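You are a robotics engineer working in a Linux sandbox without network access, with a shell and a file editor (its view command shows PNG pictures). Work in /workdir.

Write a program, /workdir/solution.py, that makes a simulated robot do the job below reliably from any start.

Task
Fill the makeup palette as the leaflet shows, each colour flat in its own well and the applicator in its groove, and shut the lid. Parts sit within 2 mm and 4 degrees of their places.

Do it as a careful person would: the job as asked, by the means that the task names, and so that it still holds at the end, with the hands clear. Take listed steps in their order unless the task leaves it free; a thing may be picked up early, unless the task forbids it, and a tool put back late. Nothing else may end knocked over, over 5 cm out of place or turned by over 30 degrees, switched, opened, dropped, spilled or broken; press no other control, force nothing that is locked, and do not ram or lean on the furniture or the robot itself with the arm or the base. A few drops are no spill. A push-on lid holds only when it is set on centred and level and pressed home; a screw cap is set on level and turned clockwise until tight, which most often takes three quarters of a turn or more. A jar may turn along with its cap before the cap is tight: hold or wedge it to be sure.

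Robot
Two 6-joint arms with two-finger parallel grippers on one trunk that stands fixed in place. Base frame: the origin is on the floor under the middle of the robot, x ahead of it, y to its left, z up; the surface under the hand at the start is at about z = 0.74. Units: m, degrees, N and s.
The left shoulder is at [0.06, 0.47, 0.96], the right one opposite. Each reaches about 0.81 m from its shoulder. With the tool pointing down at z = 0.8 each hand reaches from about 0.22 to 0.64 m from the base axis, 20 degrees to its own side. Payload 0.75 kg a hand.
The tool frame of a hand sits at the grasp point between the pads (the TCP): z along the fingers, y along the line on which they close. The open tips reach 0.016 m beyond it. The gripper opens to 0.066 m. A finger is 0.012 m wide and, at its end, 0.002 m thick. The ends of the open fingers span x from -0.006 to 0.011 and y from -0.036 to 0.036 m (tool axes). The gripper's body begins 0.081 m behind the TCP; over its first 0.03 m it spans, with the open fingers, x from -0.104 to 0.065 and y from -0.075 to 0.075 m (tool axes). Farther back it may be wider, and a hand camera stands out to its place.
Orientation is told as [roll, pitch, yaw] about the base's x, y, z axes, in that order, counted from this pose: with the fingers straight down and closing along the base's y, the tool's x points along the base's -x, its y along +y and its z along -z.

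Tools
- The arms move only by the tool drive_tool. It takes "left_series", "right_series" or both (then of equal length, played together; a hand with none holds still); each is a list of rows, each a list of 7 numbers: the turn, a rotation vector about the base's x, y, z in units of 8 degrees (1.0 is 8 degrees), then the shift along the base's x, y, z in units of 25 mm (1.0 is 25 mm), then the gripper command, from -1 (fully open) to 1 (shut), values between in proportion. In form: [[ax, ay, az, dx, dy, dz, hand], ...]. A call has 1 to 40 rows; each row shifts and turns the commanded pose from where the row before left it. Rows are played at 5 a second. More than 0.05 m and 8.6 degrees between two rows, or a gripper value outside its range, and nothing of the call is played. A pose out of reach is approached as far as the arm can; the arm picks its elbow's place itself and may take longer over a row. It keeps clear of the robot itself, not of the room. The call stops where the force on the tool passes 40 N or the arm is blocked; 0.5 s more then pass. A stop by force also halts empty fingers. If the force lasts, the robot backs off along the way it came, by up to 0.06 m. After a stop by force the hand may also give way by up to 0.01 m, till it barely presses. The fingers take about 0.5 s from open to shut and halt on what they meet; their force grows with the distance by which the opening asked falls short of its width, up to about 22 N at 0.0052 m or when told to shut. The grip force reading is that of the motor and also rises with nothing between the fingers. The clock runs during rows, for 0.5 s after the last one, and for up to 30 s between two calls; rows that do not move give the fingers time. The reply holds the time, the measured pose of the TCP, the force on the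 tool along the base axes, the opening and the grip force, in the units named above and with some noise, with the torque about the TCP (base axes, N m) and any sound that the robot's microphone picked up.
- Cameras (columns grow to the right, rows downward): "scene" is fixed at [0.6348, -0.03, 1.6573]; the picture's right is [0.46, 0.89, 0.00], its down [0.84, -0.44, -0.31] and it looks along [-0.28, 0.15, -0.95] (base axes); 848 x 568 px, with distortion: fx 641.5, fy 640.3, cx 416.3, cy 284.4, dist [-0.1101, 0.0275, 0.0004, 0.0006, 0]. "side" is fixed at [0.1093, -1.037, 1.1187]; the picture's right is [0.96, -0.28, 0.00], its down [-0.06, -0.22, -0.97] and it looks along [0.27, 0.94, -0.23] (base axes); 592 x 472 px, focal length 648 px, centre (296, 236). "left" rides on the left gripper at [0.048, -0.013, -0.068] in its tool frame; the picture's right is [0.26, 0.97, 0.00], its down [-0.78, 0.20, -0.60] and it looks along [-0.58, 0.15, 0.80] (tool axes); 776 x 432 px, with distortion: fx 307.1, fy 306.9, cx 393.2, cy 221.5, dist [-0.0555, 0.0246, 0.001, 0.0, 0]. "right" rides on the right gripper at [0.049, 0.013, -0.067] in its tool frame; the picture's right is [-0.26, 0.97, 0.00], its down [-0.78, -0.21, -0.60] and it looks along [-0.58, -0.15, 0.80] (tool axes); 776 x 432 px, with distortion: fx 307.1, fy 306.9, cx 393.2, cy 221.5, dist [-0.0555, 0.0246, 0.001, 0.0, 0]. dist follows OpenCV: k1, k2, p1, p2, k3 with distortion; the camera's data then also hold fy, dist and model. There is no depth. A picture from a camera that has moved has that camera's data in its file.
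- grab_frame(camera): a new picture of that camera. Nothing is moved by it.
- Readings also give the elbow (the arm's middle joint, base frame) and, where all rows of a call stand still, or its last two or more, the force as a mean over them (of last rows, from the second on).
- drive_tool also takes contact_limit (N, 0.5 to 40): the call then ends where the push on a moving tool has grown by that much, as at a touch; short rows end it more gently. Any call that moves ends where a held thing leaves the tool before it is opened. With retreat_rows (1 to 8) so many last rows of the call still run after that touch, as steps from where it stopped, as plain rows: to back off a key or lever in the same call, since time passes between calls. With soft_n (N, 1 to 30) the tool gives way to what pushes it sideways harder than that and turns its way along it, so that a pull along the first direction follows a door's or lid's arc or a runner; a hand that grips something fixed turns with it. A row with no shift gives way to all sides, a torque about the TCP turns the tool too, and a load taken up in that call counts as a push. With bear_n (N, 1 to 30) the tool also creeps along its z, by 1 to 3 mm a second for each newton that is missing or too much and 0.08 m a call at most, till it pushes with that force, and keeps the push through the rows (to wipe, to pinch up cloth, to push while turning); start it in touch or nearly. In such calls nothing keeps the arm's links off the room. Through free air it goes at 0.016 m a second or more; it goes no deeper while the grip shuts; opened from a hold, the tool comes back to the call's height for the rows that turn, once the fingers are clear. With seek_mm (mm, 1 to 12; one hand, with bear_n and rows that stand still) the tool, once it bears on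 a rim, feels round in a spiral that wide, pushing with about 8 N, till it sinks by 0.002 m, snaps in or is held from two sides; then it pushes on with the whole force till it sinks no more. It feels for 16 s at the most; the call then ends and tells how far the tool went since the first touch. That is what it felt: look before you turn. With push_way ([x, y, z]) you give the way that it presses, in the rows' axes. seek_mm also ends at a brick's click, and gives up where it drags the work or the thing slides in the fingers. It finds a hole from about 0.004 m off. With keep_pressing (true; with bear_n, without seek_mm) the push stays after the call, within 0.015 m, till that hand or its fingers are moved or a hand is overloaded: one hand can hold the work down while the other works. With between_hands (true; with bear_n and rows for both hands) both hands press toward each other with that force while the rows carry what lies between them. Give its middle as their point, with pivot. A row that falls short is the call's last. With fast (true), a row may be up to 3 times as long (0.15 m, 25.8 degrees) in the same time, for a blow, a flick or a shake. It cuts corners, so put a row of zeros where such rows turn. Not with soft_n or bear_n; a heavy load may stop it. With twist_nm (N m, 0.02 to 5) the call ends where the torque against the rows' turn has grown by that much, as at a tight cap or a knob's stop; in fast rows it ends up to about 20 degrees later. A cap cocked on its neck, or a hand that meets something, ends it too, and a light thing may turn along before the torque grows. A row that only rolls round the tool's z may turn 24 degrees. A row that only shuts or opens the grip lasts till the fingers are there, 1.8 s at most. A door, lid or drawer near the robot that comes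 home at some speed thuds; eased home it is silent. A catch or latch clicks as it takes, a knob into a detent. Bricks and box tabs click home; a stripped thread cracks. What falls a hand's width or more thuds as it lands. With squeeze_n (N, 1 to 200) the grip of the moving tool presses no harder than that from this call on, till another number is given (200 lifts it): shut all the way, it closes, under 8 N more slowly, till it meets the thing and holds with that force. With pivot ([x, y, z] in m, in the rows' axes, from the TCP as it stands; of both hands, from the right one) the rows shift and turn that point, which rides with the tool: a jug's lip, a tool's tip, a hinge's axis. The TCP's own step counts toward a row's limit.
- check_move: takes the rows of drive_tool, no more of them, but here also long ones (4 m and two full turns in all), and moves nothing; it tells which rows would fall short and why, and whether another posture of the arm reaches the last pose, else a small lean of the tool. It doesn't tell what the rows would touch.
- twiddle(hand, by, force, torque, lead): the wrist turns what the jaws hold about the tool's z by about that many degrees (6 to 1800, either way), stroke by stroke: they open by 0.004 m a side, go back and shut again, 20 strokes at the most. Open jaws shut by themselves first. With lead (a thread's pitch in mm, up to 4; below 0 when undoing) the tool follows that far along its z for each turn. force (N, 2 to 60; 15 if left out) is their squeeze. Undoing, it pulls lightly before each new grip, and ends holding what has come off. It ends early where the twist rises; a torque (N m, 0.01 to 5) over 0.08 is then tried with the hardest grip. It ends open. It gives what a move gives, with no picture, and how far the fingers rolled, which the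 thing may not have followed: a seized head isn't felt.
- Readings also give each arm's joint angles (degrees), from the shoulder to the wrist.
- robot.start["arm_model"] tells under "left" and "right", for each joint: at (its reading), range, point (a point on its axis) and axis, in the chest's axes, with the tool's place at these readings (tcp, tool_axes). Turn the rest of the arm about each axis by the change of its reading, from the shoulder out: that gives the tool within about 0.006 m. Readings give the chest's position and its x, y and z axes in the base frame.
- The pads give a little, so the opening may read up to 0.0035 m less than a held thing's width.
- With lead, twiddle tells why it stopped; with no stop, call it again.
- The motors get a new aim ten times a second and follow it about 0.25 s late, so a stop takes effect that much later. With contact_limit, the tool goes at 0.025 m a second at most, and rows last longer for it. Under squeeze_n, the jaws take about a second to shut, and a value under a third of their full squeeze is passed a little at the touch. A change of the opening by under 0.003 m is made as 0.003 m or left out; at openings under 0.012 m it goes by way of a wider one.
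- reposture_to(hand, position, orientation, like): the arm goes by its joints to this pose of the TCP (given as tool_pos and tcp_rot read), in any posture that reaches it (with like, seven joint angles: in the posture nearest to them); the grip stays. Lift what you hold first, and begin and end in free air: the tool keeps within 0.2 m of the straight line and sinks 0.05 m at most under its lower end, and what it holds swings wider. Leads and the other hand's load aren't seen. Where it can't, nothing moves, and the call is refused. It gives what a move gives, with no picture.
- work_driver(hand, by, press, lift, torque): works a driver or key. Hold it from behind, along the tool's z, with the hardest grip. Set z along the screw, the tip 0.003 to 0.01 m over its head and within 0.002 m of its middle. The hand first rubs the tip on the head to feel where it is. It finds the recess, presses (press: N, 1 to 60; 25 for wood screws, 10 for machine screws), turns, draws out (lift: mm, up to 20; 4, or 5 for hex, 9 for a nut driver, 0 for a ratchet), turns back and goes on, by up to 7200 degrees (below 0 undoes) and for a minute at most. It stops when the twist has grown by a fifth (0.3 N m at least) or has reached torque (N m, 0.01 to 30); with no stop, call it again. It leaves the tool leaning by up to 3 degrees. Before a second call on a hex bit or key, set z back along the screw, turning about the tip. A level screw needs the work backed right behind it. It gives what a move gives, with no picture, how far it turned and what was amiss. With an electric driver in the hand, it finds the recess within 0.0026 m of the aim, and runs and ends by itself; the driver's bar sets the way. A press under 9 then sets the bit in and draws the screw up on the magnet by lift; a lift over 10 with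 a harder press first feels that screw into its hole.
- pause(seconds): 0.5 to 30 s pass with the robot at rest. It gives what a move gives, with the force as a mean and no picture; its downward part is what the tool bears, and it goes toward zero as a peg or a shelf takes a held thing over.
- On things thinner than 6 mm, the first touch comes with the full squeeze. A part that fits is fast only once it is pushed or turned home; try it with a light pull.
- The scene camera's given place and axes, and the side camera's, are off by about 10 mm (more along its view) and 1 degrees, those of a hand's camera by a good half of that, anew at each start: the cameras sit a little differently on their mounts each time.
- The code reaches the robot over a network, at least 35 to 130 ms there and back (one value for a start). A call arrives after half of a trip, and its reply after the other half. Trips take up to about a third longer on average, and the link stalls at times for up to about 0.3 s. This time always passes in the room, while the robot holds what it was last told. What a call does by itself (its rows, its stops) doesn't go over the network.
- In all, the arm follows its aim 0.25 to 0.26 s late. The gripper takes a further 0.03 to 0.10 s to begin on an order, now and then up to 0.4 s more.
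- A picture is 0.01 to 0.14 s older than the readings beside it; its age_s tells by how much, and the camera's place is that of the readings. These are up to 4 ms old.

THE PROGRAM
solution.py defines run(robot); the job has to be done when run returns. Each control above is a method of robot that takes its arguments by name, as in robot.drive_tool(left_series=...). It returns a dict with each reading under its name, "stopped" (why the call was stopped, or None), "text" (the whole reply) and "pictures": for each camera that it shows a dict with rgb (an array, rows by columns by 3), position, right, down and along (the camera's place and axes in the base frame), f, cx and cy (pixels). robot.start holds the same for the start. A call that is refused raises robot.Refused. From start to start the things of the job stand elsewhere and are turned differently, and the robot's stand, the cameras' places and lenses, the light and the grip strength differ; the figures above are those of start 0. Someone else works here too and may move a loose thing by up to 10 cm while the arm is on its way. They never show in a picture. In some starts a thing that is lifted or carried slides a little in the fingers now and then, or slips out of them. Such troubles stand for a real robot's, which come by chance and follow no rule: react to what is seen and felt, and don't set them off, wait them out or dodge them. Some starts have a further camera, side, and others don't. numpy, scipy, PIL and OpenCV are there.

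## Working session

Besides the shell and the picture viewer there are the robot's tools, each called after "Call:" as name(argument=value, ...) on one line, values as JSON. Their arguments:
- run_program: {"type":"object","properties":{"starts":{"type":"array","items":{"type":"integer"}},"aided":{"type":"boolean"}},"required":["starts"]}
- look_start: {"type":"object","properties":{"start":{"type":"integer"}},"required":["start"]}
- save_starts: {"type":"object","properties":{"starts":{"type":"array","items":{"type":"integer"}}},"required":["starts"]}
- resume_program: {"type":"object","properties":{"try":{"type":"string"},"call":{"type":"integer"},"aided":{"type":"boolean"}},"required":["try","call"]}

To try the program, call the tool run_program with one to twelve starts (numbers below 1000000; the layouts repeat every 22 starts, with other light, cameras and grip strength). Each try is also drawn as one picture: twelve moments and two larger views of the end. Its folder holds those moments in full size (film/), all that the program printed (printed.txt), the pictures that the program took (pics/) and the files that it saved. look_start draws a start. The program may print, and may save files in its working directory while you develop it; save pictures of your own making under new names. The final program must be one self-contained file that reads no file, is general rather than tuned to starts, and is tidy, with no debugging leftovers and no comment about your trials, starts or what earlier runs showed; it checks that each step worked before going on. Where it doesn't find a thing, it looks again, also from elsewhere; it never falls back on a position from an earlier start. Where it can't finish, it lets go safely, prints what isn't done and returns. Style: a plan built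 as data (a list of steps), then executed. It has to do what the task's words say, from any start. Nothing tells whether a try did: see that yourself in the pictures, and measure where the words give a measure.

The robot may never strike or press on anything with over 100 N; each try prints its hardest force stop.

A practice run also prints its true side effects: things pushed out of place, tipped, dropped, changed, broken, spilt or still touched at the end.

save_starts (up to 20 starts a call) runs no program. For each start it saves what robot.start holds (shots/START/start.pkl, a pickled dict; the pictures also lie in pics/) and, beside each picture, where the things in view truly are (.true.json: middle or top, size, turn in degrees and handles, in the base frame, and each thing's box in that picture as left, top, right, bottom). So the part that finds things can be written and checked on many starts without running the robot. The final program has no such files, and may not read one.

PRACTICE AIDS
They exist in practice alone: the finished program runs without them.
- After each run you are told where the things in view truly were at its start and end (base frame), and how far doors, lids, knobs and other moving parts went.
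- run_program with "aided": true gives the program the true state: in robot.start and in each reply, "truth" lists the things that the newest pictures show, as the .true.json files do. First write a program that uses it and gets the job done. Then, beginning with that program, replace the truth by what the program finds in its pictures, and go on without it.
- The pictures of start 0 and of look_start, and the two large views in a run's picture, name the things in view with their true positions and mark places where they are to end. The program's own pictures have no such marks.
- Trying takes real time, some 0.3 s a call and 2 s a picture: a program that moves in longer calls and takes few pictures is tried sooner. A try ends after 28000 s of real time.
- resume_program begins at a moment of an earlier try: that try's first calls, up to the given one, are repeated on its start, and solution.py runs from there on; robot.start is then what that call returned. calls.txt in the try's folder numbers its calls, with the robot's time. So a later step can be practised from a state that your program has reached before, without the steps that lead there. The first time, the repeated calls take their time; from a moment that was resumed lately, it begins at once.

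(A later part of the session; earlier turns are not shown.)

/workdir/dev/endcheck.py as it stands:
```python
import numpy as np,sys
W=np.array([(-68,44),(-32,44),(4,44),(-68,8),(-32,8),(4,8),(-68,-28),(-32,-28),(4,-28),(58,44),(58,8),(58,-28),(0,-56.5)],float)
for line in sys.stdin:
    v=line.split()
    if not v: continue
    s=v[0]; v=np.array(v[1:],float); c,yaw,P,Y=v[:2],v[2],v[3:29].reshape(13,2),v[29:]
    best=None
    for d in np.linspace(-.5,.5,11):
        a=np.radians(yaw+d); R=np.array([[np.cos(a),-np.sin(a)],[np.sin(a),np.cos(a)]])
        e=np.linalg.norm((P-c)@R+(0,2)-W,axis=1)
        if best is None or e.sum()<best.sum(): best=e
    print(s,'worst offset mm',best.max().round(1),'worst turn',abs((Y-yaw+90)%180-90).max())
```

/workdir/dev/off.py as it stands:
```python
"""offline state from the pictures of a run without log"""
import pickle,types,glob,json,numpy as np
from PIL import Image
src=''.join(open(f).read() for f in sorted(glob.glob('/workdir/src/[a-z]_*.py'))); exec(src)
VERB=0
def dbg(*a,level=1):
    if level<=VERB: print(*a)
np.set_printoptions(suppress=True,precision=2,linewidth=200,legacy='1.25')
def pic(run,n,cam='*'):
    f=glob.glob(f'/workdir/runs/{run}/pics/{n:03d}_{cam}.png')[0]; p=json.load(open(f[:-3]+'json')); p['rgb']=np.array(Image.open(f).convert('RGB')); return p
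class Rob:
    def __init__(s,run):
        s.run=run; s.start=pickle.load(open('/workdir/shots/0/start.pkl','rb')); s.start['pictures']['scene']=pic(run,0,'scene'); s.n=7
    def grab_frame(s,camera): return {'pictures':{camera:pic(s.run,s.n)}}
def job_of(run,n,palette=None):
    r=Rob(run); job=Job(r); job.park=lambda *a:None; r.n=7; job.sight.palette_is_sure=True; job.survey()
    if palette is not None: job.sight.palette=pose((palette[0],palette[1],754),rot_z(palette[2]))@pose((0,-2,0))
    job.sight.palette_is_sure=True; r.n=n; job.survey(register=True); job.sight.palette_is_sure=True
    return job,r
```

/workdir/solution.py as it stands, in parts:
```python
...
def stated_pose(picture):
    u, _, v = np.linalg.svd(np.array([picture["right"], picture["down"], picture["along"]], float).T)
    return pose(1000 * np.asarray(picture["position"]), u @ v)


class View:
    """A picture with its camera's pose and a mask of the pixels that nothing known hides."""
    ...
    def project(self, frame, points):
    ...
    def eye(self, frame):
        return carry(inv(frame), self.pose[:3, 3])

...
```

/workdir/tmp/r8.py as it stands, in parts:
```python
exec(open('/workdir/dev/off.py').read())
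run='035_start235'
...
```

Call:
run_program(starts=[225,226,227,228,229,230,231,232,233,234,236,237])

```text
start 225: the program ran to its end; ended at 1157 s after 654 calls; force stops 0; side effects: none; picture: runs/037_start225/film.png
truly, at the start (base frame, m): makeup palette middle [0.487, -0.051, 0.748], turned -95.0 degrees; white eyeshadow pan middle [0.521, 0.11, 0.76], turned -85.0 degrees; yellow eyeshadow pan middle [0.467, 0.105, 0.76], turned -85.0 degrees; orange eyeshadow pan middle [0.572, 0.169, 0.76], turned -85.0 degrees; red eyeshadow pan middle [0.458, 0.215, 0.76], turned -85.0 degrees; purple eyeshadow pan middle [0.576, 0.114, 0.76], turned -85.0 degrees; blue eyeshadow pan middle [0.512, 0.219, 0.76], turned -85.0 degrees; green eyeshadow pan middle [0.462, 0.16, 0.76], turned -85.0 degrees; brown eyeshadow pan middle [0.567, 0.224, 0.76], turned -85.0 degrees; black eyeshadow pan middle [0.517, 0.164, 0.76], turned -85.0 degrees; highlighter pan middle [0.515, -0.22, 0.76], turned -87.0 degrees; blusher pan middle [0.46, -0.22, 0.76], turned -87.0 degrees; bronzer pan middle [0.57, -0.22, 0.76], turned -87.0 degrees; applicator middle [0.515, -0.285, 0.76], turned 0.0 degrees; eyeshadow board middle [0.517, 0.164, 0.748], turned -85.0 degrees; palette lid middle [0.591, -0.061, 0.82], turned to 112.8 degrees (shut 0.0, open 115.0)
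truly, at the end (base frame, m): makeup palette middle [0.49, -0.054, 0.748], turned -95.0 degrees; white eyeshadow pan middle [0.537, 0.01, 0.753], turned -109.0 degrees; yellow eyeshadow pan middle [0.534, -0.026, 0.753], turned -102.0 degrees; orange eyeshadow pan middle [0.531, -0.062, 0.753], turned -136.0 degrees; red eyeshadow pan middle [0.501, 0.013, 0.753], turned -115.0 degrees; purple eyeshadow pan middle [0.498, -0.023, 0.753], turned -111.0 degrees; blue eyeshadow pan middle [0.495, -0.059, 0.753], turned -131.0 degrees; green eyeshadow pan middle [0.466, 0.016, 0.753], turned -111.0 degrees; brown eyeshadow pan middle [0.463, -0.02, 0.753], turned -120.0 degrees; black eyeshadow pan middle [0.459, -0.056, 0.753], turned -116.0 degrees; highlighter pan middle [0.526, -0.116, 0.753], turned 85.0 degrees; blusher pan middle [0.491, -0.112, 0.753], turned -95.0 degrees; bronzer pan middle [0.455, -0.109, 0.753], turned -94.0 degrees; applicator middle [0.431, -0.049, 0.753], turned -94.0 degrees; blue towel middle [0.376, -0.786, 0.745], its own corners [[0.37, -0.841, 0.748], [0.241, -0.955, 0.743], [0.483, -0.957, 0.743], [0.529, -0.659, 0.743]], 72% lying open; blusher board middle [0.515, -0.245, 0.748], turned -90.0 degrees
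truly, parts that move: palette lid turns from 0 (shut) to 115 (open) degrees: 112.8 at the start, -0 to 115 on the way, -0 at the end
put in the highlighter: the right arm was stopped: stopped in row 6 (right hand): the held thing left the tool; the commanded pose is now the measured one
The palette is filled and shut.

start 226: the program ran to its end; ended at 1287 s after 746 calls; force stops 0; side effects: none; picture: runs/037_start226/film.png
truly, at the start (base frame, m): makeup palette middle [0.464, -0.099, 0.748], turned -97.0 degrees; white eyeshadow pan middle [0.481, 0.059, 0.76], turned -91.0 degrees; yellow eyeshadow pan middle [0.426, 0.061, 0.76], turned -91.0 degrees; orange eyeshadow pan middle [0.538, 0.113, 0.76], turned -91.0 degrees; red eyeshadow pan middle [0.429, 0.171, 0.76], turned -91.0 degrees; purple eyeshadow pan middle [0.536, 0.058, 0.76], turned -91.0 degrees; blue eyeshadow pan middle [0.484, 0.169, 0.76], turned -91.0 degrees; green eyeshadow pan middle [0.428, 0.116, 0.76], turned -91.0 degrees; brown eyeshadow pan middle [0.539, 0.168, 0.76], turned -91.0 degrees; black eyeshadow pan middle [0.483, 0.114, 0.76], turned -91.0 degrees; highlighter pan middle [0.471, -0.271, 0.76], turned -85.0 degrees; blusher pan middle [0.416, -0.273, 0.76], turned -85.0 degrees; bronzer pan middle [0.526, -0.269, 0.76], turned -85.0 degrees; applicator middle [0.473, -0.336, 0.76], turned 2.0 degrees; palette lid middle [0.569, -0.112, 0.82], turned to 112.8 degrees (shut 0.0, open 115.0); blusher board middle [0.472, -0.296, 0.748], turned -88.0 degrees
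truly, at the end (base frame, m): makeup palette middle [0.469, -0.097, 0.748], turned -96.0 degrees; white eyeshadow pan middle [0.519, -0.034, 0.753], turned -126.0 degrees; yellow eyeshadow pan middle [0.515, -0.07, 0.753], turned -117.0 degrees; orange eyeshadow pan middle [0.511, -0.105, 0.753], turned -167.0 degrees; red eyeshadow pan middle [0.482, -0.03, 0.753], turned -78.0 degrees; purple eyeshadow pan middle [0.479, -0.066, 0.753], turned -89.0 degrees; blue eyeshadow pan middle [0.474, -0.102, 0.753], turned -78.0 degrees; green eyeshadow pan middle [0.447, -0.026, 0.753], turned -87.0 degrees; brown eyeshadow pan middle [0.442, -0.063, 0.753], turned -99.0 degrees; black eyeshadow pan middle [0.439, -0.098, 0.753], turned -87.0 degrees; highlighter pan middle [0.504, -0.16, 0.753], turned -96.0 degrees; blusher pan middle [0.469, -0.156, 0.753], turned -96.0 degrees; bronzer pan middle [0.433, -0.151, 0.753], turned -96.0 degrees; applicator middle [0.411, -0.091, 0.753], turned 84.0 degrees; blusher board middle [0.472, -0.296, 0.748], turned -88.0 degrees; heater plug middle [0.604, -0.36, 0.748], turned 90.0 degrees
truly, parts that move: palette lid turns from 0 (shut) to 115 (open) degrees: 112.8 at the start, -0 to 115 on the way, -0 at the end
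put in the green: the green doesn't lie flat in its well
The palette is filled and shut.

start 227: the program ran to its end; ended at 1323 s after 722 calls; force stops 0; side effects: none; picture: runs/037_start227/film.png
truly, at the start (base frame, m): makeup palette middle [0.503, -0.092, 0.748], turned -97.0 degrees; white eyeshadow pan middle [0.515, 0.06, 0.76], turned -90.0 degrees; yellow eyeshadow pan middle [0.46, 0.06, 0.76], turned -90.0 degrees; orange eyeshadow pan middle [0.57, 0.115, 0.76], turned -90.0 degrees; red eyeshadow pan middle [0.46, 0.17, 0.76], turned -90.0 degrees; purple eyeshadow pan middle [0.57, 0.06, 0.76], turned -90.0 degrees; blue eyeshadow pan middle [0.515, 0.17, 0.76], turned -90.0 degrees; green eyeshadow pan middle [0.46, 0.115, 0.76], turned -90.0 degrees; brown eyeshadow pan middle [0.57, 0.17, 0.76], turned -90.0 degrees; black eyeshadow pan middle [0.515, 0.115, 0.76], turned -90.0 degrees; highlighter pan middle [0.523, -0.262, 0.76], turned -82.0 degrees; blusher pan middle [0.468, -0.266, 0.76], turned -82.0 degrees; bronzer pan middle [0.577, -0.257, 0.76], turned -82.0 degrees; applicator middle [0.528, -0.327, 0.76], turned 5.0 degrees; eyeshadow board middle [0.515, 0.115, 0.748], turned -90.0 degrees; palette lid middle [0.607, -0.105, 0.82], turned to 112.8 degrees (shut 0.0, open 115.0)
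truly, at the end (base frame, m): makeup palette middle [0.507, -0.09, 0.748], turned -96.0 degrees; white eyeshadow pan middle [0.555, -0.027, 0.753], turned -118.0 degrees; yellow eyeshadow pan middle [0.552, -0.063, 0.753], turned -125.0 degrees; orange eyeshadow pan middle [0.548, -0.099, 0.753], turned -125.0 degrees; red eyeshadow pan middle [0.52, -0.023, 0.753], turned -75.0 degrees; purple eyeshadow pan middle [0.516, -0.059, 0.753], turned -86.0 degrees; blue eyeshadow pan middle [0.512, -0.095, 0.753], turned -133.0 degrees; green eyeshadow pan middle [0.485, -0.019, 0.753], turned -118.0 degrees; brown eyeshadow pan middle [0.481, -0.055, 0.753], turned -123.0 degrees; black eyeshadow pan middle [0.477, -0.09, 0.753], turned -125.0 degrees; highlighter pan middle [0.542, -0.152, 0.753], turned -96.0 degrees; blusher pan middle [0.506, -0.148, 0.753], turned -96.0 degrees; bronzer pan middle [0.47, -0.144, 0.753], turned -96.0 degrees; applicator middle [0.449, -0.083, 0.753], turned -96.0 degrees; blusher board middle [0.525, -0.287, 0.748], turned -85.0 degrees
truly, parts that move: palette lid turns from 0 (shut) to 115 (open) degrees: 112.8 at the start, -0 to 115 on the way, -0 at the end
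put in the white: the left arm was stopped: stopped in row 7 (left hand): the held thing left the tool; the commanded pose is now the measured one
The palette is filled and shut.

start 228: the program ran to its end; ended at 1393 s after 790 calls; force stops 0; side effects: none; picture: runs/037_start228/film.png
truly, at the start (base frame, m): makeup palette middle [0.505, 0.042, 0.748], turned -97.0 degrees; white eyeshadow pan middle [0.515, 0.21, 0.76], turned -90.0 degrees; yellow eyeshadow pan middle [0.46, 0.21, 0.76], turned -90.0 degrees; orange eyeshadow pan middle [0.57, 0.265, 0.76], turned -90.0 degrees; red eyeshadow pan middle [0.46, 0.32, 0.76], turned -90.0 degrees; purple eyeshadow pan middle [0.57, 0.21, 0.76], turned -90.0 degrees; blue eyeshadow pan middle [0.515, 0.32, 0.76], turned -90.0 degrees; green eyeshadow pan middle [0.46, 0.265, 0.76], turned -90.0 degrees; brown eyeshadow pan middle [0.57, 0.32, 0.76], turned -90.0 degrees; black eyeshadow pan middle [0.515, 0.265, 0.76], turned -90.0 degrees; highlighter pan middle [0.515, -0.12, 0.76], turned -87.0 degrees; blusher pan middle [0.46, -0.12, 0.76], turned -87.0 degrees; bronzer pan middle [0.57, -0.12, 0.76], turned -87.0 degrees; applicator middle [0.515, -0.185, 0.76], turned 0.0 degrees; eyeshadow board middle [0.515, 0.265, 0.748], turned -90.0 degrees; palette lid middle [0.609, 0.028, 0.82], turned to 112.8 degrees (shut 0.0, open 115.0)
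truly, at the end (base frame, m): makeup palette middle [0.508, 0.045, 0.748], turned -96.0 degrees; white eyeshadow pan middle [0.556, 0.109, 0.753], turned -105.0 degrees; yellow eyeshadow pan middle [0.553, 0.073, 0.753], turned -116.0 degrees; orange eyeshadow pan middle [0.55, 0.037, 0.753], turned -115.0 degrees; red eyeshadow pan middle [0.521, 0.112, 0.753], turned -125.0 degrees; purple eyeshadow pan middle [0.517, 0.077, 0.753], turned -108.0 degrees; blue eyeshadow pan middle [0.514, 0.04, 0.753], turned -137.0 degrees; green eyeshadow pan middle [0.485, 0.115, 0.753], turned -117.0 degrees; brown eyeshadow pan middle [0.482, 0.079, 0.753], turned -135.0 degrees; black eyeshadow pan middle [0.478, 0.043, 0.753], turned -128.0 degrees; highlighter pan middle [0.544, -0.017, 0.753], turned -95.0 degrees; blusher pan middle [0.509, -0.013, 0.753], turned -95.0 degrees; bronzer pan middle [0.473, -0.009, 0.753], turned -95.0 degrees; applicator middle [0.449, 0.05, 0.753], turned 85.0 degrees; blue towel middle [0.376, -0.686, 0.745], its own corners [[0.371, -0.741, 0.748], [0.241, -0.855, 0.743], [0.483, -0.857, 0.743], [0.529, -0.559, 0.743]], 72% lying open; eyeshadow board middle [0.515, 0.265, 0.748], turned -90.0 degrees
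truly, parts that move: palette lid turns from 0 (shut) to 115 (open) degrees: 112.8 at the start, -0 to 115 on the way, -0 at the end
put in the highlighter: the highlighter doesn't lie flat in its well
put in the highlighter: the highlighter doesn't lie flat in its well
The palette is filled and shut.

start 229: the program ran to its end; ended at 1225 s after 709 calls; force stops 0; side effects: none; picture: runs/037_start229/film.png
truly, at the start (base frame, m): makeup palette middle [0.492, -0.046, 0.748], turned -87.0 degrees; white eyeshadow pan middle [0.521, 0.112, 0.76], turned -93.0 degrees; yellow eyeshadow pan middle [0.466, 0.115, 0.76], turned -93.0 degrees; orange eyeshadow pan middle [0.579, 0.164, 0.76], turned -93.0 degrees; red eyeshadow pan middle [0.472, 0.225, 0.76], turned -93.0 degrees; purple eyeshadow pan middle [0.576, 0.109, 0.76], turned -93.0 degrees; blue eyeshadow pan middle [0.527, 0.222, 0.76], turned -93.0 degrees; green eyeshadow pan middle [0.469, 0.17, 0.76], turned -93.0 degrees; brown eyeshadow pan middle [0.582, 0.219, 0.76], turned -93.0 degrees; black eyeshadow pan middle [0.524, 0.167, 0.76], turned -93.0 degrees; highlighter pan middle [0.515, -0.22, 0.76], turned -87.0 degrees; blusher pan middle [0.46, -0.22, 0.76], turned -87.0 degrees; bronzer pan middle [0.57, -0.22, 0.76], turned -87.0 degrees; applicator middle [0.515, -0.285, 0.76], turned 0.0 degrees; eyeshadow board middle [0.524, 0.167, 0.748], turned -93.0 degrees; blusher board middle [0.515, -0.245, 0.748], turned -90.0 degrees
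truly, at the end (base frame, m): makeup palette middle [0.493, -0.047, 0.748], turned -86.0 degrees; white eyeshadow pan middle [0.531, 0.023, 0.753], turned -109.0 degrees; yellow eyeshadow pan middle [0.533, -0.012, 0.753], turned -115.0 degrees; orange eyeshadow pan middle [0.535, -0.048, 0.753], turned -129.0 degrees; red eyeshadow pan middle [0.495, 0.02, 0.753], turned -79.0 degrees; purple eyeshadow pan middle [0.497, -0.015, 0.753], turned -106.0 degrees; blue eyeshadow pan middle [0.499, -0.052, 0.753], turned -139.0 degrees; green eyeshadow pan middle [0.459, 0.019, 0.753], turned -110.0 degrees; brown eyeshadow pan middle [0.461, -0.018, 0.753], turned -129.0 degrees; black eyeshadow pan middle [0.464, -0.053, 0.753], turned -133.0 degrees; highlighter pan middle [0.539, -0.102, 0.753], turned -86.0 degrees; blusher pan middle [0.503, -0.105, 0.753], turned -86.0 degrees; bronzer pan middle [0.466, -0.107, 0.753], turned -86.0 degrees; applicator middle [0.434, -0.052, 0.753], turned -86.0 degrees; blue towel middle [0.376, -0.786, 0.745], its own corners [[0.37, -0.841, 0.748], [0.241, -0.955, 0.743], [0.483, -0.957, 0.743], [0.529, -0.659, 0.743]], 72% lying open; blusher board middle [0.515, -0.245, 0.748], turned -90.0 degrees
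truly, parts that move: palette lid turns from 0 (shut) to 115 (open) degrees: 112.8 at the start, -0 to 115 on the way, -0 at the end
put in the red: the left arm was stopped: stopped in row 12 (left hand): the held thing left the tool; the commanded pose is now the measured one
put in the red: the fingers don't get round the red
The palette is filled and shut.

start 230: the program ran to its end; ended at 1368 s after 721 calls; force stops 0; side effects: none; picture: runs/037_start230/film.png
truly, at the start (base frame, m): makeup palette middle [0.453, -0.036, 0.748], turned 175.0 degrees; white eyeshadow pan middle [0.465, 0.11, 0.76], turned -90.0 degrees; yellow eyeshadow pan middle [0.41, 0.11, 0.76], turned -90.0 degrees; orange eyeshadow pan middle [0.52, 0.165, 0.76], turned -90.0 degrees; red eyeshadow pan middle [0.41, 0.22, 0.76], turned -90.0 degrees; purple eyeshadow pan middle [0.52, 0.11, 0.76], turned -90.0 degrees; blue eyeshadow pan middle [0.465, 0.22, 0.76], turned -90.0 degrees; green eyeshadow pan middle [0.41, 0.165, 0.76], turned -90.0 degrees; brown eyeshadow pan middle [0.52, 0.22, 0.76], turned -90.0 degrees; black eyeshadow pan middle [0.465, 0.165, 0.76], turned -90.0 degrees; highlighter pan middle [0.468, -0.214, 0.76], turned -88.0 degrees; blusher pan middle [0.413, -0.213, 0.76], turned -88.0 degrees; bronzer pan middle [0.523, -0.215, 0.76], turned -88.0 degrees; applicator middle [0.467, -0.279, 0.76], turned -1.0 degrees; palette lid middle [0.444, -0.141, 0.82], turned to 113.5 degrees (shut 0.0, open 115.0); eyeshadow board middle [0.465, 0.165, 0.748], turned -90.0 degrees
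truly, at the end (base frame, m): makeup palette middle [0.458, -0.038, 0.748], turned 176.0 degrees; white eyeshadow pan middle [0.523, -0.084, 0.753], turned -154.0 degrees; yellow eyeshadow pan middle [0.487, -0.082, 0.753], turned -79.0 degrees; orange eyeshadow pan middle [0.451, -0.08, 0.753], turned -93.0 degrees; red eyeshadow pan middle [0.525, -0.048, 0.753], turned -52.0 degrees; purple eyeshadow pan middle [0.489, -0.046, 0.753], turned -79.0 degrees; blue eyeshadow pan middle [0.454, -0.043, 0.753], turned -126.0 degrees; green eyeshadow pan middle [0.528, -0.012, 0.753], turned -111.0 degrees; brown eyeshadow pan middle [0.493, -0.01, 0.753], turned -120.0 degrees; black eyeshadow pan middle [0.456, -0.007, 0.753], turned -115.0 degrees; highlighter pan middle [0.397, -0.076, 0.753], turned -3.0 degrees; blusher pan middle [0.4, -0.04, 0.753], turned 177.0 degrees; bronzer pan middle [0.403, -0.004, 0.753], turned 177.0 degrees; applicator middle [0.462, 0.02, 0.753], turned -4.0 degrees; blusher board middle [0.468, -0.239, 0.748], turned -91.0 degrees; blue towel middle [0.326, -0.786, 0.745], its own corners [[0.32, -0.841, 0.748], [0.191, -0.955, 0.743], [0.433, -0.957, 0.743], [0.479, -0.659, 0.743]], 72% lying open
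truly, parts that move: palette lid turns from 0 (shut) to 115 (open) degrees: 113.5 at the start, -0 to 115 on the way, -0 at the end
put in the purple: the purple doesn't lie flat in its well
The palette is filled and shut.

start 231: the program ran to its end; ended at 1181 s after 711 calls; force stops 0; side effects: none; picture: runs/037_start231/film.png
truly, at the start (base frame, m): makeup palette middle [0.511, -0.005, 0.748], turned -96.0 degrees; white eyeshadow pan middle [0.515, 0.16, 0.76], turned -90.0 degrees; yellow eyeshadow pan middle [0.46, 0.16, 0.76], turned -90.0 degrees; orange eyeshadow pan middle [0.57, 0.215, 0.76], turned -90.0 degrees; red eyeshadow pan middle [0.46, 0.27, 0.76], turned -90.0 degrees; purple eyeshadow pan middle [0.57, 0.16, 0.76], turned -90.0 degrees; blue eyeshadow pan middle [0.515, 0.27, 0.76], turned -90.0 degrees; green eyeshadow pan middle [0.46, 0.215, 0.76], turned -90.0 degrees; brown eyeshadow pan middle [0.57, 0.27, 0.76], turned -90.0 degrees; black eyeshadow pan middle [0.515, 0.215, 0.76], turned -90.0 degrees; highlighter pan middle [0.515, -0.17, 0.76], turned -87.0 degrees; blusher pan middle [0.46, -0.17, 0.76], turned -87.0 degrees; bronzer pan middle [0.57, -0.17, 0.76], turned -87.0 degrees; applicator middle [0.515, -0.235, 0.76], turned 0.0 degrees; eyeshadow board middle [0.515, 0.215, 0.748], turned -90.0 degrees; palette leaflet middle [0.744, 0.272, 0.873], turned -91.0 degrees
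truly, at the end (base frame, m): makeup palette middle [0.514, -0.003, 0.748], turned -96.0 degrees; white eyeshadow pan middle [0.563, 0.06, 0.753], turned -106.0 degrees; yellow eyeshadow pan middle [0.559, 0.024, 0.753], turned -106.0 degrees; orange eyeshadow pan middle [0.555, -0.012, 0.753], turned -79.0 degrees; red eyeshadow pan middle [0.526, 0.064, 0.753], turned -85.0 degrees; purple eyeshadow pan middle [0.524, 0.027, 0.753], turned -97.0 degrees; blue eyeshadow pan middle [0.519, -0.008, 0.753], turned -89.0 degrees; green eyeshadow pan middle [0.492, 0.067, 0.753], turned -87.0 degrees; brown eyeshadow pan middle [0.488, 0.031, 0.753], turned -117.0 degrees; black eyeshadow pan middle [0.483, -0.005, 0.753], turned -93.0 degrees; highlighter pan middle [0.55, -0.065, 0.753], turned -96.0 degrees; blusher pan middle [0.514, -0.062, 0.753], turned -96.0 degrees; bronzer pan middle [0.479, -0.058, 0.753], turned -96.0 degrees; applicator middle [0.456, 0.003, 0.753], turned -95.0 degrees; blue towel middle [0.376, -0.736, 0.745], its own corners [[0.371, -0.791, 0.748], [0.241, -0.905, 0.743], [0.483, -0.907, 0.743], [0.529, -0.609, 0.743]], 72% lying open; eyeshadow board middle [0.515, 0.214, 0.748], turned -90.0 degrees
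truly, parts that move: palette lid turns from 0 (shut) to 115 (open) degrees: 112.8 at the start, -0 to 115 on the way, -0 at the end
put in the orange: the left arm was stopped: stopped in row 13 (left hand): the held thing left the tool; the commanded pose is now the measured one
put in the orange: the fingers don't get round the orange
The palette is filled and shut.

start 232: the program ran to its end; ended at 952 s after 586 calls; force stops 0; side effects: none; picture: runs/037_start232/film.png
truly, at the start (base frame, m): makeup palette middle [0.463, 0.033, 0.748], turned -89.0 degrees; white eyeshadow pan middle [0.472, 0.209, 0.76], turned -96.0 degrees; yellow eyeshadow pan middle [0.417, 0.215, 0.76], turned -96.0 degrees; orange eyeshadow pan middle [0.532, 0.258, 0.76], turned -96.0 degrees; red eyeshadow pan middle [0.429, 0.324, 0.76], turned -96.0 degrees; purple eyeshadow pan middle [0.527, 0.203, 0.76], turned -96.0 degrees; blue eyeshadow pan middle [0.483, 0.319, 0.76], turned -96.0 degrees; green eyeshadow pan middle [0.423, 0.27, 0.76], turned -96.0 degrees; brown eyeshadow pan middle [0.538, 0.313, 0.76], turned -96.0 degrees; black eyeshadow pan middle [0.478, 0.264, 0.76], turned -96.0 degrees; highlighter pan middle [0.465, -0.12, 0.76], turned -87.0 degrees; blusher pan middle [0.41, -0.12, 0.76], turned -87.0 degrees; bronzer pan middle [0.52, -0.12, 0.76], turned -87.0 degrees; applicator middle [0.465, -0.185, 0.76], turned 0.0 degrees; eyeshadow board middle [0.478, 0.264, 0.748], turned -96.0 degrees; palette lid middle [0.568, 0.034, 0.82], turned to 112.8 degrees (shut 0.0, open 115.0)
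truly, at the end (base frame, m): makeup palette middle [0.469, 0.023, 0.748], turned -90.0 degrees; white eyeshadow pan middle [0.51, 0.092, 0.753], turned -117.0 degrees; yellow eyeshadow pan middle [0.51, 0.056, 0.753], turned -134.0 degrees; orange eyeshadow pan middle [0.51, 0.02, 0.753], turned -138.0 degrees; red eyeshadow pan middle [0.474, 0.092, 0.753], turned -149.0 degrees; purple eyeshadow pan middle [0.474, 0.055, 0.753], turned -113.0 degrees; blue eyeshadow pan middle [0.474, 0.019, 0.753], turned -146.0 degrees; green eyeshadow pan middle [0.438, 0.091, 0.753], turned -126.0 degrees; brown eyeshadow pan middle [0.438, 0.055, 0.753], turned -150.0 degrees; black eyeshadow pan middle [0.438, 0.019, 0.753], turned -136.0 degrees; highlighter pan middle [0.511, -0.034, 0.753], turned -89.0 degrees; blusher pan middle [0.475, -0.035, 0.753], turned -89.0 degrees; bronzer pan middle [0.439, -0.035, 0.753], turned -90.0 degrees; applicator middle [0.41, 0.023, 0.753], turned -90.0 degrees; blue towel middle [0.326, -0.686, 0.745], its own corners [[0.32, -0.741, 0.748], [0.191, -0.855, 0.743], [0.433, -0.857, 0.743], [0.479, -0.559, 0.743]], 72% lying open; eyeshadow board middle [0.478, 0.264, 0.748], turned -96.0 degrees
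truly, parts that move: palette lid turns from 0 (shut) to 115 (open) degrees: 112.8 at the start, -0 to 115 on the way, -0 at the end
The palette is filled and shut.

start 233: the program ran to its end; ended at 1510 s after 832 calls; force stops 0; side effects: none; picture: runs/037_start233/film.png
truly, at the start (base frame, m): makeup palette middle [0.492, -0.038, 0.748], turned -96.0 degrees; white eyeshadow pan middle [0.515, 0.11, 0.76], turned -90.0 degrees; yellow eyeshadow pan middle [0.46, 0.11, 0.76], turned -90.0 degrees; orange eyeshadow pan middle [0.57, 0.165, 0.76], turned -90.0 degrees; red eyeshadow pan middle [0.46, 0.22, 0.76], turned -90.0 degrees; purple eyeshadow pan middle [0.57, 0.11, 0.76], turned -90.0 degrees; blue eyeshadow pan middle [0.515, 0.22, 0.76], turned -90.0 degrees; green eyeshadow pan middle [0.46, 0.165, 0.76], turned -90.0 degrees; brown eyeshadow pan middle [0.57, 0.22, 0.76], turned -90.0 degrees; black eyeshadow pan middle [0.515, 0.165, 0.76], turned -90.0 degrees; highlighter pan middle [0.515, -0.22, 0.76], turned -87.0 degrees; blusher pan middle [0.46, -0.22, 0.76], turned -87.0 degrees; bronzer pan middle [0.57, -0.22, 0.76], turned -87.0 degrees; applicator middle [0.515, -0.285, 0.76], turned 0.0 degrees; palette lid middle [0.596, -0.05, 0.82], turned to 112.8 degrees (shut 0.0, open 115.0); eyeshadow board middle [0.515, 0.165, 0.748], turned -90.0 degrees
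truly, at the end (base frame, m): makeup palette middle [0.435, -0.064, 0.748], turned -86.0 degrees; white eyeshadow pan middle [0.471, 0.007, 0.753], turned -90.0 degrees; yellow eyeshadow pan middle [0.474, -0.029, 0.753], turned -124.0 degrees; orange eyeshadow pan middle [0.476, -0.065, 0.753], turned -131.0 degrees; red eyeshadow pan middle [0.435, 0.005, 0.753], turned -128.0 degrees; purple eyeshadow pan middle [0.439, -0.032, 0.753], turned -104.0 degrees; blue eyeshadow pan middle [0.441, -0.068, 0.753], turned -102.0 degrees; green eyeshadow pan middle [0.4, 0.001, 0.753], turned -97.0 degrees; brown eyeshadow pan middle [0.402, -0.035, 0.753], turned -137.0 degrees; black eyeshadow pan middle [0.405, -0.07, 0.753], turned -148.0 degrees; highlighter pan middle [0.48, -0.119, 0.753], turned -86.0 degrees; blusher pan middle [0.445, -0.121, 0.753], turned -86.0 degrees; bronzer pan middle [0.41, -0.124, 0.753], turned -85.0 degrees; applicator middle [0.377, -0.069, 0.753], turned 95.0 degrees; blue towel middle [0.376, -0.786, 0.745], its own corners [[0.37, -0.841, 0.748], [0.241, -0.955, 0.743], [0.483, -0.957, 0.743], [0.529, -0.659, 0.743]], 72% lying open; blusher board middle [0.515, -0.245, 0.748], turned -90.0 degrees
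truly, parts that move: palette lid turns from 0 (shut) to 115 (open) degrees: 112.8 at the start, -0 to 115 on the way, -0 at the end
calibrate the right arm: the palette is not where it was
put in the blusher: the blusher doesn't lie flat in its well
put in the bronzer: the bronzer doesn't lie flat in its well
put in the bronzer: the bronzer doesn't lie flat in its well
The palette is filled and shut.

start 234: the program ran to its end; ended at 1112 s after 656 calls; force stops 0; side effects: none; picture: runs/037_start234/film.png
truly, at the start (base frame, m): makeup palette middle [0.513, -0.009, 0.748], turned -94.0 degrees; white eyeshadow pan middle [0.54, 0.16, 0.76], turned -90.0 degrees; yellow eyeshadow pan middle [0.485, 0.16, 0.76], turned -90.0 degrees; orange eyeshadow pan middle [0.595, 0.215, 0.76], turned -90.0 degrees; red eyeshadow pan middle [0.486, 0.27, 0.76], turned -90.0 degrees; purple eyeshadow pan middle [0.595, 0.16, 0.76], turned -90.0 degrees; blue eyeshadow pan middle [0.541, 0.27, 0.76], turned -90.0 degrees; green eyeshadow pan middle [0.485, 0.215, 0.76], turned -90.0 degrees; brown eyeshadow pan middle [0.596, 0.27, 0.76], turned -90.0 degrees; black eyeshadow pan middle [0.54, 0.215, 0.76], turned -90.0 degrees; highlighter pan middle [0.515, -0.17, 0.76], turned -87.0 degrees; blusher pan middle [0.46, -0.17, 0.76], turned -87.0 degrees; bronzer pan middle [0.57, -0.17, 0.76], turned -87.0 degrees; applicator middle [0.515, -0.235, 0.76], turned 0.0 degrees; eyeshadow board middle [0.54, 0.215, 0.748], turned -90.0 degrees; blusher board middle [0.515, -0.195, 0.748], turned -90.0 degrees
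truly, at the end (base frame, m): makeup palette middle [0.515, -0.015, 0.748], turned -93.0 degrees; white eyeshadow pan middle [0.561, 0.051, 0.753], turned -124.0 degrees; yellow eyeshadow pan middle [0.559, 0.015, 0.753], turned -114.0 degrees; orange eyeshadow pan middle [0.557, -0.021, 0.753], turned -124.0 degrees; red eyeshadow pan middle [0.524, 0.053, 0.753], turned -133.0 degrees; purple eyeshadow pan middle [0.523, 0.017, 0.753], turned -109.0 degrees; blue eyeshadow pan middle [0.52, -0.02, 0.753], turned -136.0 degrees; green eyeshadow pan middle [0.489, 0.055, 0.753], turned -112.0 degrees; brown eyeshadow pan middle [0.487, 0.019, 0.753], turned -133.0 degrees; black eyeshadow pan middle [0.485, -0.018, 0.753], turned -94.0 degrees; highlighter pan middle [0.554, -0.075, 0.753], turned -94.0 degrees; blusher pan middle [0.518, -0.074, 0.753], turned -93.0 degrees; bronzer pan middle [0.482, -0.071, 0.753], turned -93.0 degrees; applicator middle [0.456, -0.013, 0.753], turned -93.0 degrees; blue towel middle [0.376, -0.736, 0.745], its own corners [[0.37, -0.791, 0.748], [0.241, -0.905, 0.743], [0.483, -0.907, 0.743], [0.529, -0.609, 0.743]], 72% lying open
truly, parts that move: palette lid turns from 0 (shut) to 115 (open) degrees: 112.8 at the start, -0 to 115 on the way, -0 at the end
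The palette is filled and shut.

start 236: the program ran to its end; ended at 1296 s after 696 calls; force stops 0; side effects: none; picture: runs/037_start236/film.png
truly, at the start (base frame, m): makeup palette middle [0.449, -0.112, 0.748], turned -93.0 degrees; white eyeshadow pan middle [0.467, 0.061, 0.76], turned -88.0 degrees; yellow eyeshadow pan middle [0.413, 0.059, 0.76], turned -88.0 degrees; orange eyeshadow pan middle [0.52, 0.118, 0.76], turned -88.0 degrees; red eyeshadow pan middle [0.408, 0.169, 0.76], turned -88.0 degrees; purple eyeshadow pan middle [0.522, 0.063, 0.76], turned -88.0 degrees; blue eyeshadow pan middle [0.463, 0.171, 0.76], turned -88.0 degrees; green eyeshadow pan middle [0.41, 0.114, 0.76], turned -88.0 degrees; brown eyeshadow pan middle [0.518, 0.173, 0.76], turned -88.0 degrees; black eyeshadow pan middle [0.465, 0.116, 0.76], turned -88.0 degrees; highlighter pan middle [0.465, -0.27, 0.76], turned -87.0 degrees; blusher pan middle [0.41, -0.27, 0.76], turned -87.0 degrees; bronzer pan middle [0.52, -0.27, 0.76], turned -87.0 degrees; applicator middle [0.465, -0.335, 0.76], turned 0.0 degrees; palette lid middle [0.553, -0.118, 0.82], turned to 112.8 degrees (shut 0.0, open 115.0); blusher board middle [0.465, -0.295, 0.748], turned -90.0 degrees
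truly, at the end (base frame, m): makeup palette middle [0.531, -0.101, 0.748], turned -94.0 degrees; white eyeshadow pan middle [0.577, -0.036, 0.753], turned -111.0 degrees; yellow eyeshadow pan middle [0.574, -0.072, 0.753], turned -121.0 degrees; orange eyeshadow pan middle [0.572, -0.108, 0.753], turned -119.0 degrees; red eyeshadow pan middle [0.541, -0.034, 0.753], turned -53.0 degrees; purple eyeshadow pan middle [0.539, -0.07, 0.753], turned -112.0 degrees; blue eyeshadow pan middle [0.536, -0.106, 0.753], turned -139.0 degrees; green eyeshadow pan middle [0.505, -0.031, 0.753], turned -113.0 degrees; brown eyeshadow pan middle [0.503, -0.067, 0.753], turned -136.0 degrees; black eyeshadow pan middle [0.5, -0.103, 0.753], turned -72.0 degrees; highlighter pan middle [0.568, -0.162, 0.753], turned -94.0 degrees; blusher pan middle [0.532, -0.159, 0.753], turned -94.0 degrees; bronzer pan middle [0.496, -0.157, 0.753], turned -94.0 degrees; applicator middle [0.472, -0.097, 0.753], turned -94.0 degrees; blusher board middle [0.465, -0.295, 0.748], turned -90.0 degrees; heater plug middle [0.604, -0.36, 0.748], turned 90.0 degrees
truly, parts that move: palette lid turns from 0 (shut) to 115 (open) degrees: 112.8 at the start, -0 to 115 on the way, -0 at the end
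calibrate the right arm: the palette is not where it was
The palette is filled and shut.

start 237: the program ran to its end; ended at 1476 s after 800 calls; force stops 0; side effects: none; picture: runs/037_start237/film.png
truly, at the start (base frame, m): makeup palette middle [0.439, -0.1, 0.748], turned -104.0 degrees; white eyeshadow pan middle [0.465, 0.06, 0.76], turned -90.0 degrees; yellow eyeshadow pan middle [0.41, 0.06, 0.76], turned -90.0 degrees; orange eyeshadow pan middle [0.52, 0.115, 0.76], turned -90.0 degrees; red eyeshadow pan middle [0.41, 0.17, 0.76], turned -90.0 degrees; purple eyeshadow pan middle [0.52, 0.06, 0.76], turned -90.0 degrees; blue eyeshadow pan middle [0.465, 0.17, 0.76], turned -90.0 degrees; green eyeshadow pan middle [0.41, 0.115, 0.76], turned -90.0 degrees; brown eyeshadow pan middle [0.52, 0.17, 0.76], turned -90.0 degrees; black eyeshadow pan middle [0.465, 0.115, 0.76], turned -90.0 degrees; highlighter pan middle [0.465, -0.27, 0.76], turned -87.0 degrees; blusher pan middle [0.41, -0.27, 0.76], turned -87.0 degrees; bronzer pan middle [0.52, -0.27, 0.76], turned -87.0 degrees; applicator middle [0.465, -0.335, 0.76], turned 0.0 degrees; palette lid middle [0.541, -0.124, 0.82], turned to 112.8 degrees (shut 0.0, open 115.0); eyeshadow board middle [0.465, 0.115, 0.748], turned -90.0 degrees
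truly, at the end (base frame, m): makeup palette middle [0.444, -0.103, 0.748], turned -103.0 degrees; white eyeshadow pan middle [0.5, -0.046, 0.753], turned -130.0 degrees; yellow eyeshadow pan middle [0.492, -0.082, 0.753], turned -132.0 degrees; orange eyeshadow pan middle [0.484, -0.116, 0.753], turned -91.0 degrees; red eyeshadow pan middle [0.465, -0.038, 0.753], turned -75.0 degrees; purple eyeshadow pan middle [0.456, -0.073, 0.753], turned -97.0 degrees; blue eyeshadow pan middle [0.448, -0.108, 0.753], turned -83.0 degrees; green eyeshadow pan middle [0.43, -0.03, 0.753], turned -93.0 degrees; brown eyeshadow pan middle [0.421, -0.065, 0.753], turned -100.0 degrees; black eyeshadow pan middle [0.413, -0.099, 0.753], turned -83.0 degrees; highlighter pan middle [0.471, -0.169, 0.753], turned -104.0 degrees; blusher pan middle [0.436, -0.16, 0.753], turned -104.0 degrees; bronzer pan middle [0.401, -0.153, 0.753], turned -103.0 degrees; applicator middle [0.387, -0.089, 0.753], turned 77.0 degrees; blusher board middle [0.465, -0.295, 0.748], turned -90.0 degrees; blue towel middle [0.326, -0.836, 0.745], its own corners [[0.321, -0.891, 0.748], [0.191, -1.005, 0.743], [0.433, -1.007, 0.743], [0.479, -0.709, 0.743]], 72% lying open
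truly, parts that move: palette lid turns from 0 (shut) to 115 (open) degrees: 112.8 at the start, -0 to 115 on the way, -0 at the end
put in the orange: the right arm was stopped: stopped in row 9 (right hand): the held thing left the tool; the commanded pose is now the measured one
put in the orange: the orange lay face down
The palette is filled and shut.
```

```bash
cd /workdir; cp solution.py tmp/final_037.py; python3 dev/endcheck.py <<'EOF'
225 490 -54 -95 537 10 534 -26 531 -62 501 13 498 -23 495 -59 466 16 463 -20 459 -56 526 -116 491 -112 455 -109 431 -49 85 -95 -94 -94
226 469 -97 -96 519 -34 515 -70 511 -105 482 -30 479 -66 474 -102 447 -26 442 -63 439 -98 504 -160 469 -156 433 -151 411 -91 -96 -96 -96 84
227 507 -90 -96 555 -27 552 -63 548 -99 520 -23 516 -59 512 -95 485 -19 481 -55 477 -90 542 -152 506 -148 470 -144 449 -83 -96 -96 -96 -96
228 508 45 -96 556 109 553 73 550 37 521 112 517 77 514 40 485 115 482 79 478 43 544 -17 509 -13 473 -9 449 50 -95 -95 -95 85
229 493 -47 -86 531 23 533 -12 535 -48 495 20 497 -15 499 -52 459 19 461 -18 464 -53 539 -102 503 -105 466 -107 434 -52 -86 -86 -86 -86
230 458 -38 176 523 -84 487 -82 451 -80 525 -48 489 -46 454 -43 528 -12 493 -10 456 -7 397 -76 400 -40 403 -4 462 20 -3 177 177 -4
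231 514 -3 -96 563 60 559 24 555 -12 526 64 524 27 519 -8 492 67 488 31 483 -5 550 -65 514 -62 479 -58 456 3 -96 -96 -96 -95
232 469 23 -90 510 92 510 56 510 20 474 92 474 55 474 19 438 91 438 55 438 19 511 -34 475 -35 439 -35 410 23 -89 -89 -90 -90
233 435 -64 -86 471 7 474 -29 476 -65 435 5 439 -32 441 -68 400 1 402 -35 405 -70 480 -119 445 -121 410 -124 377 -69 -86 -86 -85 95
234 515 -15 -93 561 51 559 15 557 -21 524 53 523 17 520 -20 489 55 487 19 485 -18 554 -75 518 -74 482 -71 456 -13 -94 -93 -93 -93
236 531 -101 -94 577 -36 574 -72 572 -108 541 -34 539 -70 536 -106 505 -31 503 -67 500 -103 568 -162 532 -159 496 -157 472 -97 -94 -94 -94 -94
237 444 -103 -103 500 -46 492 -82 484 -116 465 -38 456 -73 448 -108 430 -30 421 -65 413 -99 471 -169 436 -160 401 -153 387 -89 -104 -104 -103 77
EOF
cat > tmp/ends.py <<'EOF'
exec(open('/workdir/dev/off.py').read())
import cv2,re
ends={225:(490,-54,-95),226:(469,-97,-96),227:(507,-90,-96),228:(508,45,-96),229:(493,-47,-86),230:(458,-38,176),231:(514,-3,-96),232:(469,23,-90),233:(435,-64,-86),234:(515,-15,-93),236:(531,-101,-94),237:(444,-103,-103)}
tiles=[]
for s,(x,y,a) in ends.items():
    run=f'037_start{s}'
    n=max(int(f.split('/')[-1].split('_')[0]) for f in glob.glob(f'/workdir/runs/{run}/pics/*_scene.png'))
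    p=pic(run,n,'scene'); v=View(p,stated_pose(p))
    u,w=v.project(np.eye(4),np.array([[x,y,754.]]))[0].astype(int)
    im=cv2.resize(p['rgb'][max(w-85,0):w+85,max(u-100,0):u+100,::-1],(440,374),interpolation=cv2.INTER_CUBIC)
    cv2.putText(im,f'{s} #{n}',(5,18),0,.6,(255,0,255),2); tiles.append(im)
cv2.imwrite('/workdir/tmp/ends.png',np.vstack([np.hstack(tiles[i:i+4]) for i in (0,4,8)]))
EOF
python3 tmp/ends.py; for s in 225 227; do echo $s; ls runs/037_start$s/pics | grep png | sort -n | tr '\n' ' '; echo; done
```

```text
225 worst offset mm 1.1 worst turn 1.0
226 worst offset mm 1.4 worst turn 0.0
227 worst offset mm 1.4 worst turn 0.0
228 worst offset mm 1.1 worst turn 1.0
229 worst offset mm 1.4 worst turn 0.0
230 worst offset mm 1.1 worst turn 1.0
231 worst offset mm 1.4 worst turn 1.0
232 worst offset mm 1.2 worst turn 1.0
233 worst offset mm 1.5 worst turn 1.0
234 worst offset mm 1.1 worst turn 1.0
236 worst offset mm 1.2 worst turn 0.0
237 worst offset mm 1.4 worst turn 1.0
225
000_left.png 000_right.png 000_scene.png 000_side.png 007_scene.png 011_right.png 013_right.png 016_right.png 018_right.png 021_right.png 029_left.png 031_left.png 034_left.png 036_left.png 039_left.png 043_scene.png 048_left.png 050_left.png 066_left.png 068_left.png 086_left.png 089_left.png 092_left.png 095_left.png 112_left.png 114_left.png 135_left.png 137_left.png 141_left.png 143_left.png 160_left.png 162_left.png 183_left.png 185_left.png 188_left.png 191_left.png 206_left.png 208_left.png 225_left.png 227_left.png 231_left.png 233_left.png 250_left.png 252_left.png 271_left.png 274_left.png 277_left.png 279_left.png 296_left.png 298_left.png 314_left.png 316_left.png 320_left.png 322_left.png 337_left.png 340_left.png 362_left.png 364_left.png 367_left.png 369_left.png 388_left.png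 390_left.png 409_left.png 411_left.png 414_left.png 416_left.png 431_left.png 433_left.png 446_left.png 448_left.png 455_right.png 457_right.png 477_scene.png 480_right.png 482_scene.png 485_right.png 487_right.png 526_right.png 528_right.png 544_right.png 546_right.png 564_right.png 566_right.png 569_right.png 571_right.png 586_right.png 588_right.png 605_right.png 607_right.png 611_right.png 613_right.png 628_right.png 630_right.png 647_right.png 649_right.png 652_right.png 655_right.png 670_right.png 672_right.png 686_right.png 688_right.png 692_scene.png 696_right.png 698_right.png 
227
000_left.png 000_right.png 000_scene.png 000_side.png 007_scene.png 012_right.png 014_right.png 017_right.png 020_right.png 022_right.png 030_left.png 033_left.png 035_left.png 038_left.png 040_left.png 044_scene.png 049_left.png 051_left.png 073_scene.png 079_right.png 081_right.png 098_right.png 101_right.png 120_right.png 122_right.png 125_right.png 127_right.png 145_right.png 147_right.png 165_right.png 167_right.png 171_scene.png 176_left.png 178_left.png 221_right.png 223_right.png 239_right.png 241_right.png 257_right.png 260_right.png 265_left.png 267_left.png 283_left.png 285_left.png 301_left.png 303_left.png 307_left.png 309_left.png 326_left.png 329_left.png 344_left.png 346_left.png 350_scene.png 353_left.png 355_left.png 395_right.png 397_right.png 413_right.png 415_right.png 435_right.png 437_right.png 442_left.png 444_left.png 462_left.png 464_left.png 479_left.png 481_left.png 484_left.png 486_left.png 503_left.png 505_left.png 524_left.png 526_left.png 529_left.png 531_left.png 548_left.png 550_left.png 564_left.png 566_left.png 573_right.png 575_right.png 591_right.png 593_right.png 609_right.png 611_right.png 615_right.png 617_right.png 632_right.png 634_right.png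 649_right.png 651_right.png 654_right.png 656_right.png 700_right.png 702_right.png 719_right.png 721_right.png 724_right.png 726_right.png 741_right.png 743_right.png 760_right.png 762_right.png 765_scene.png 
```

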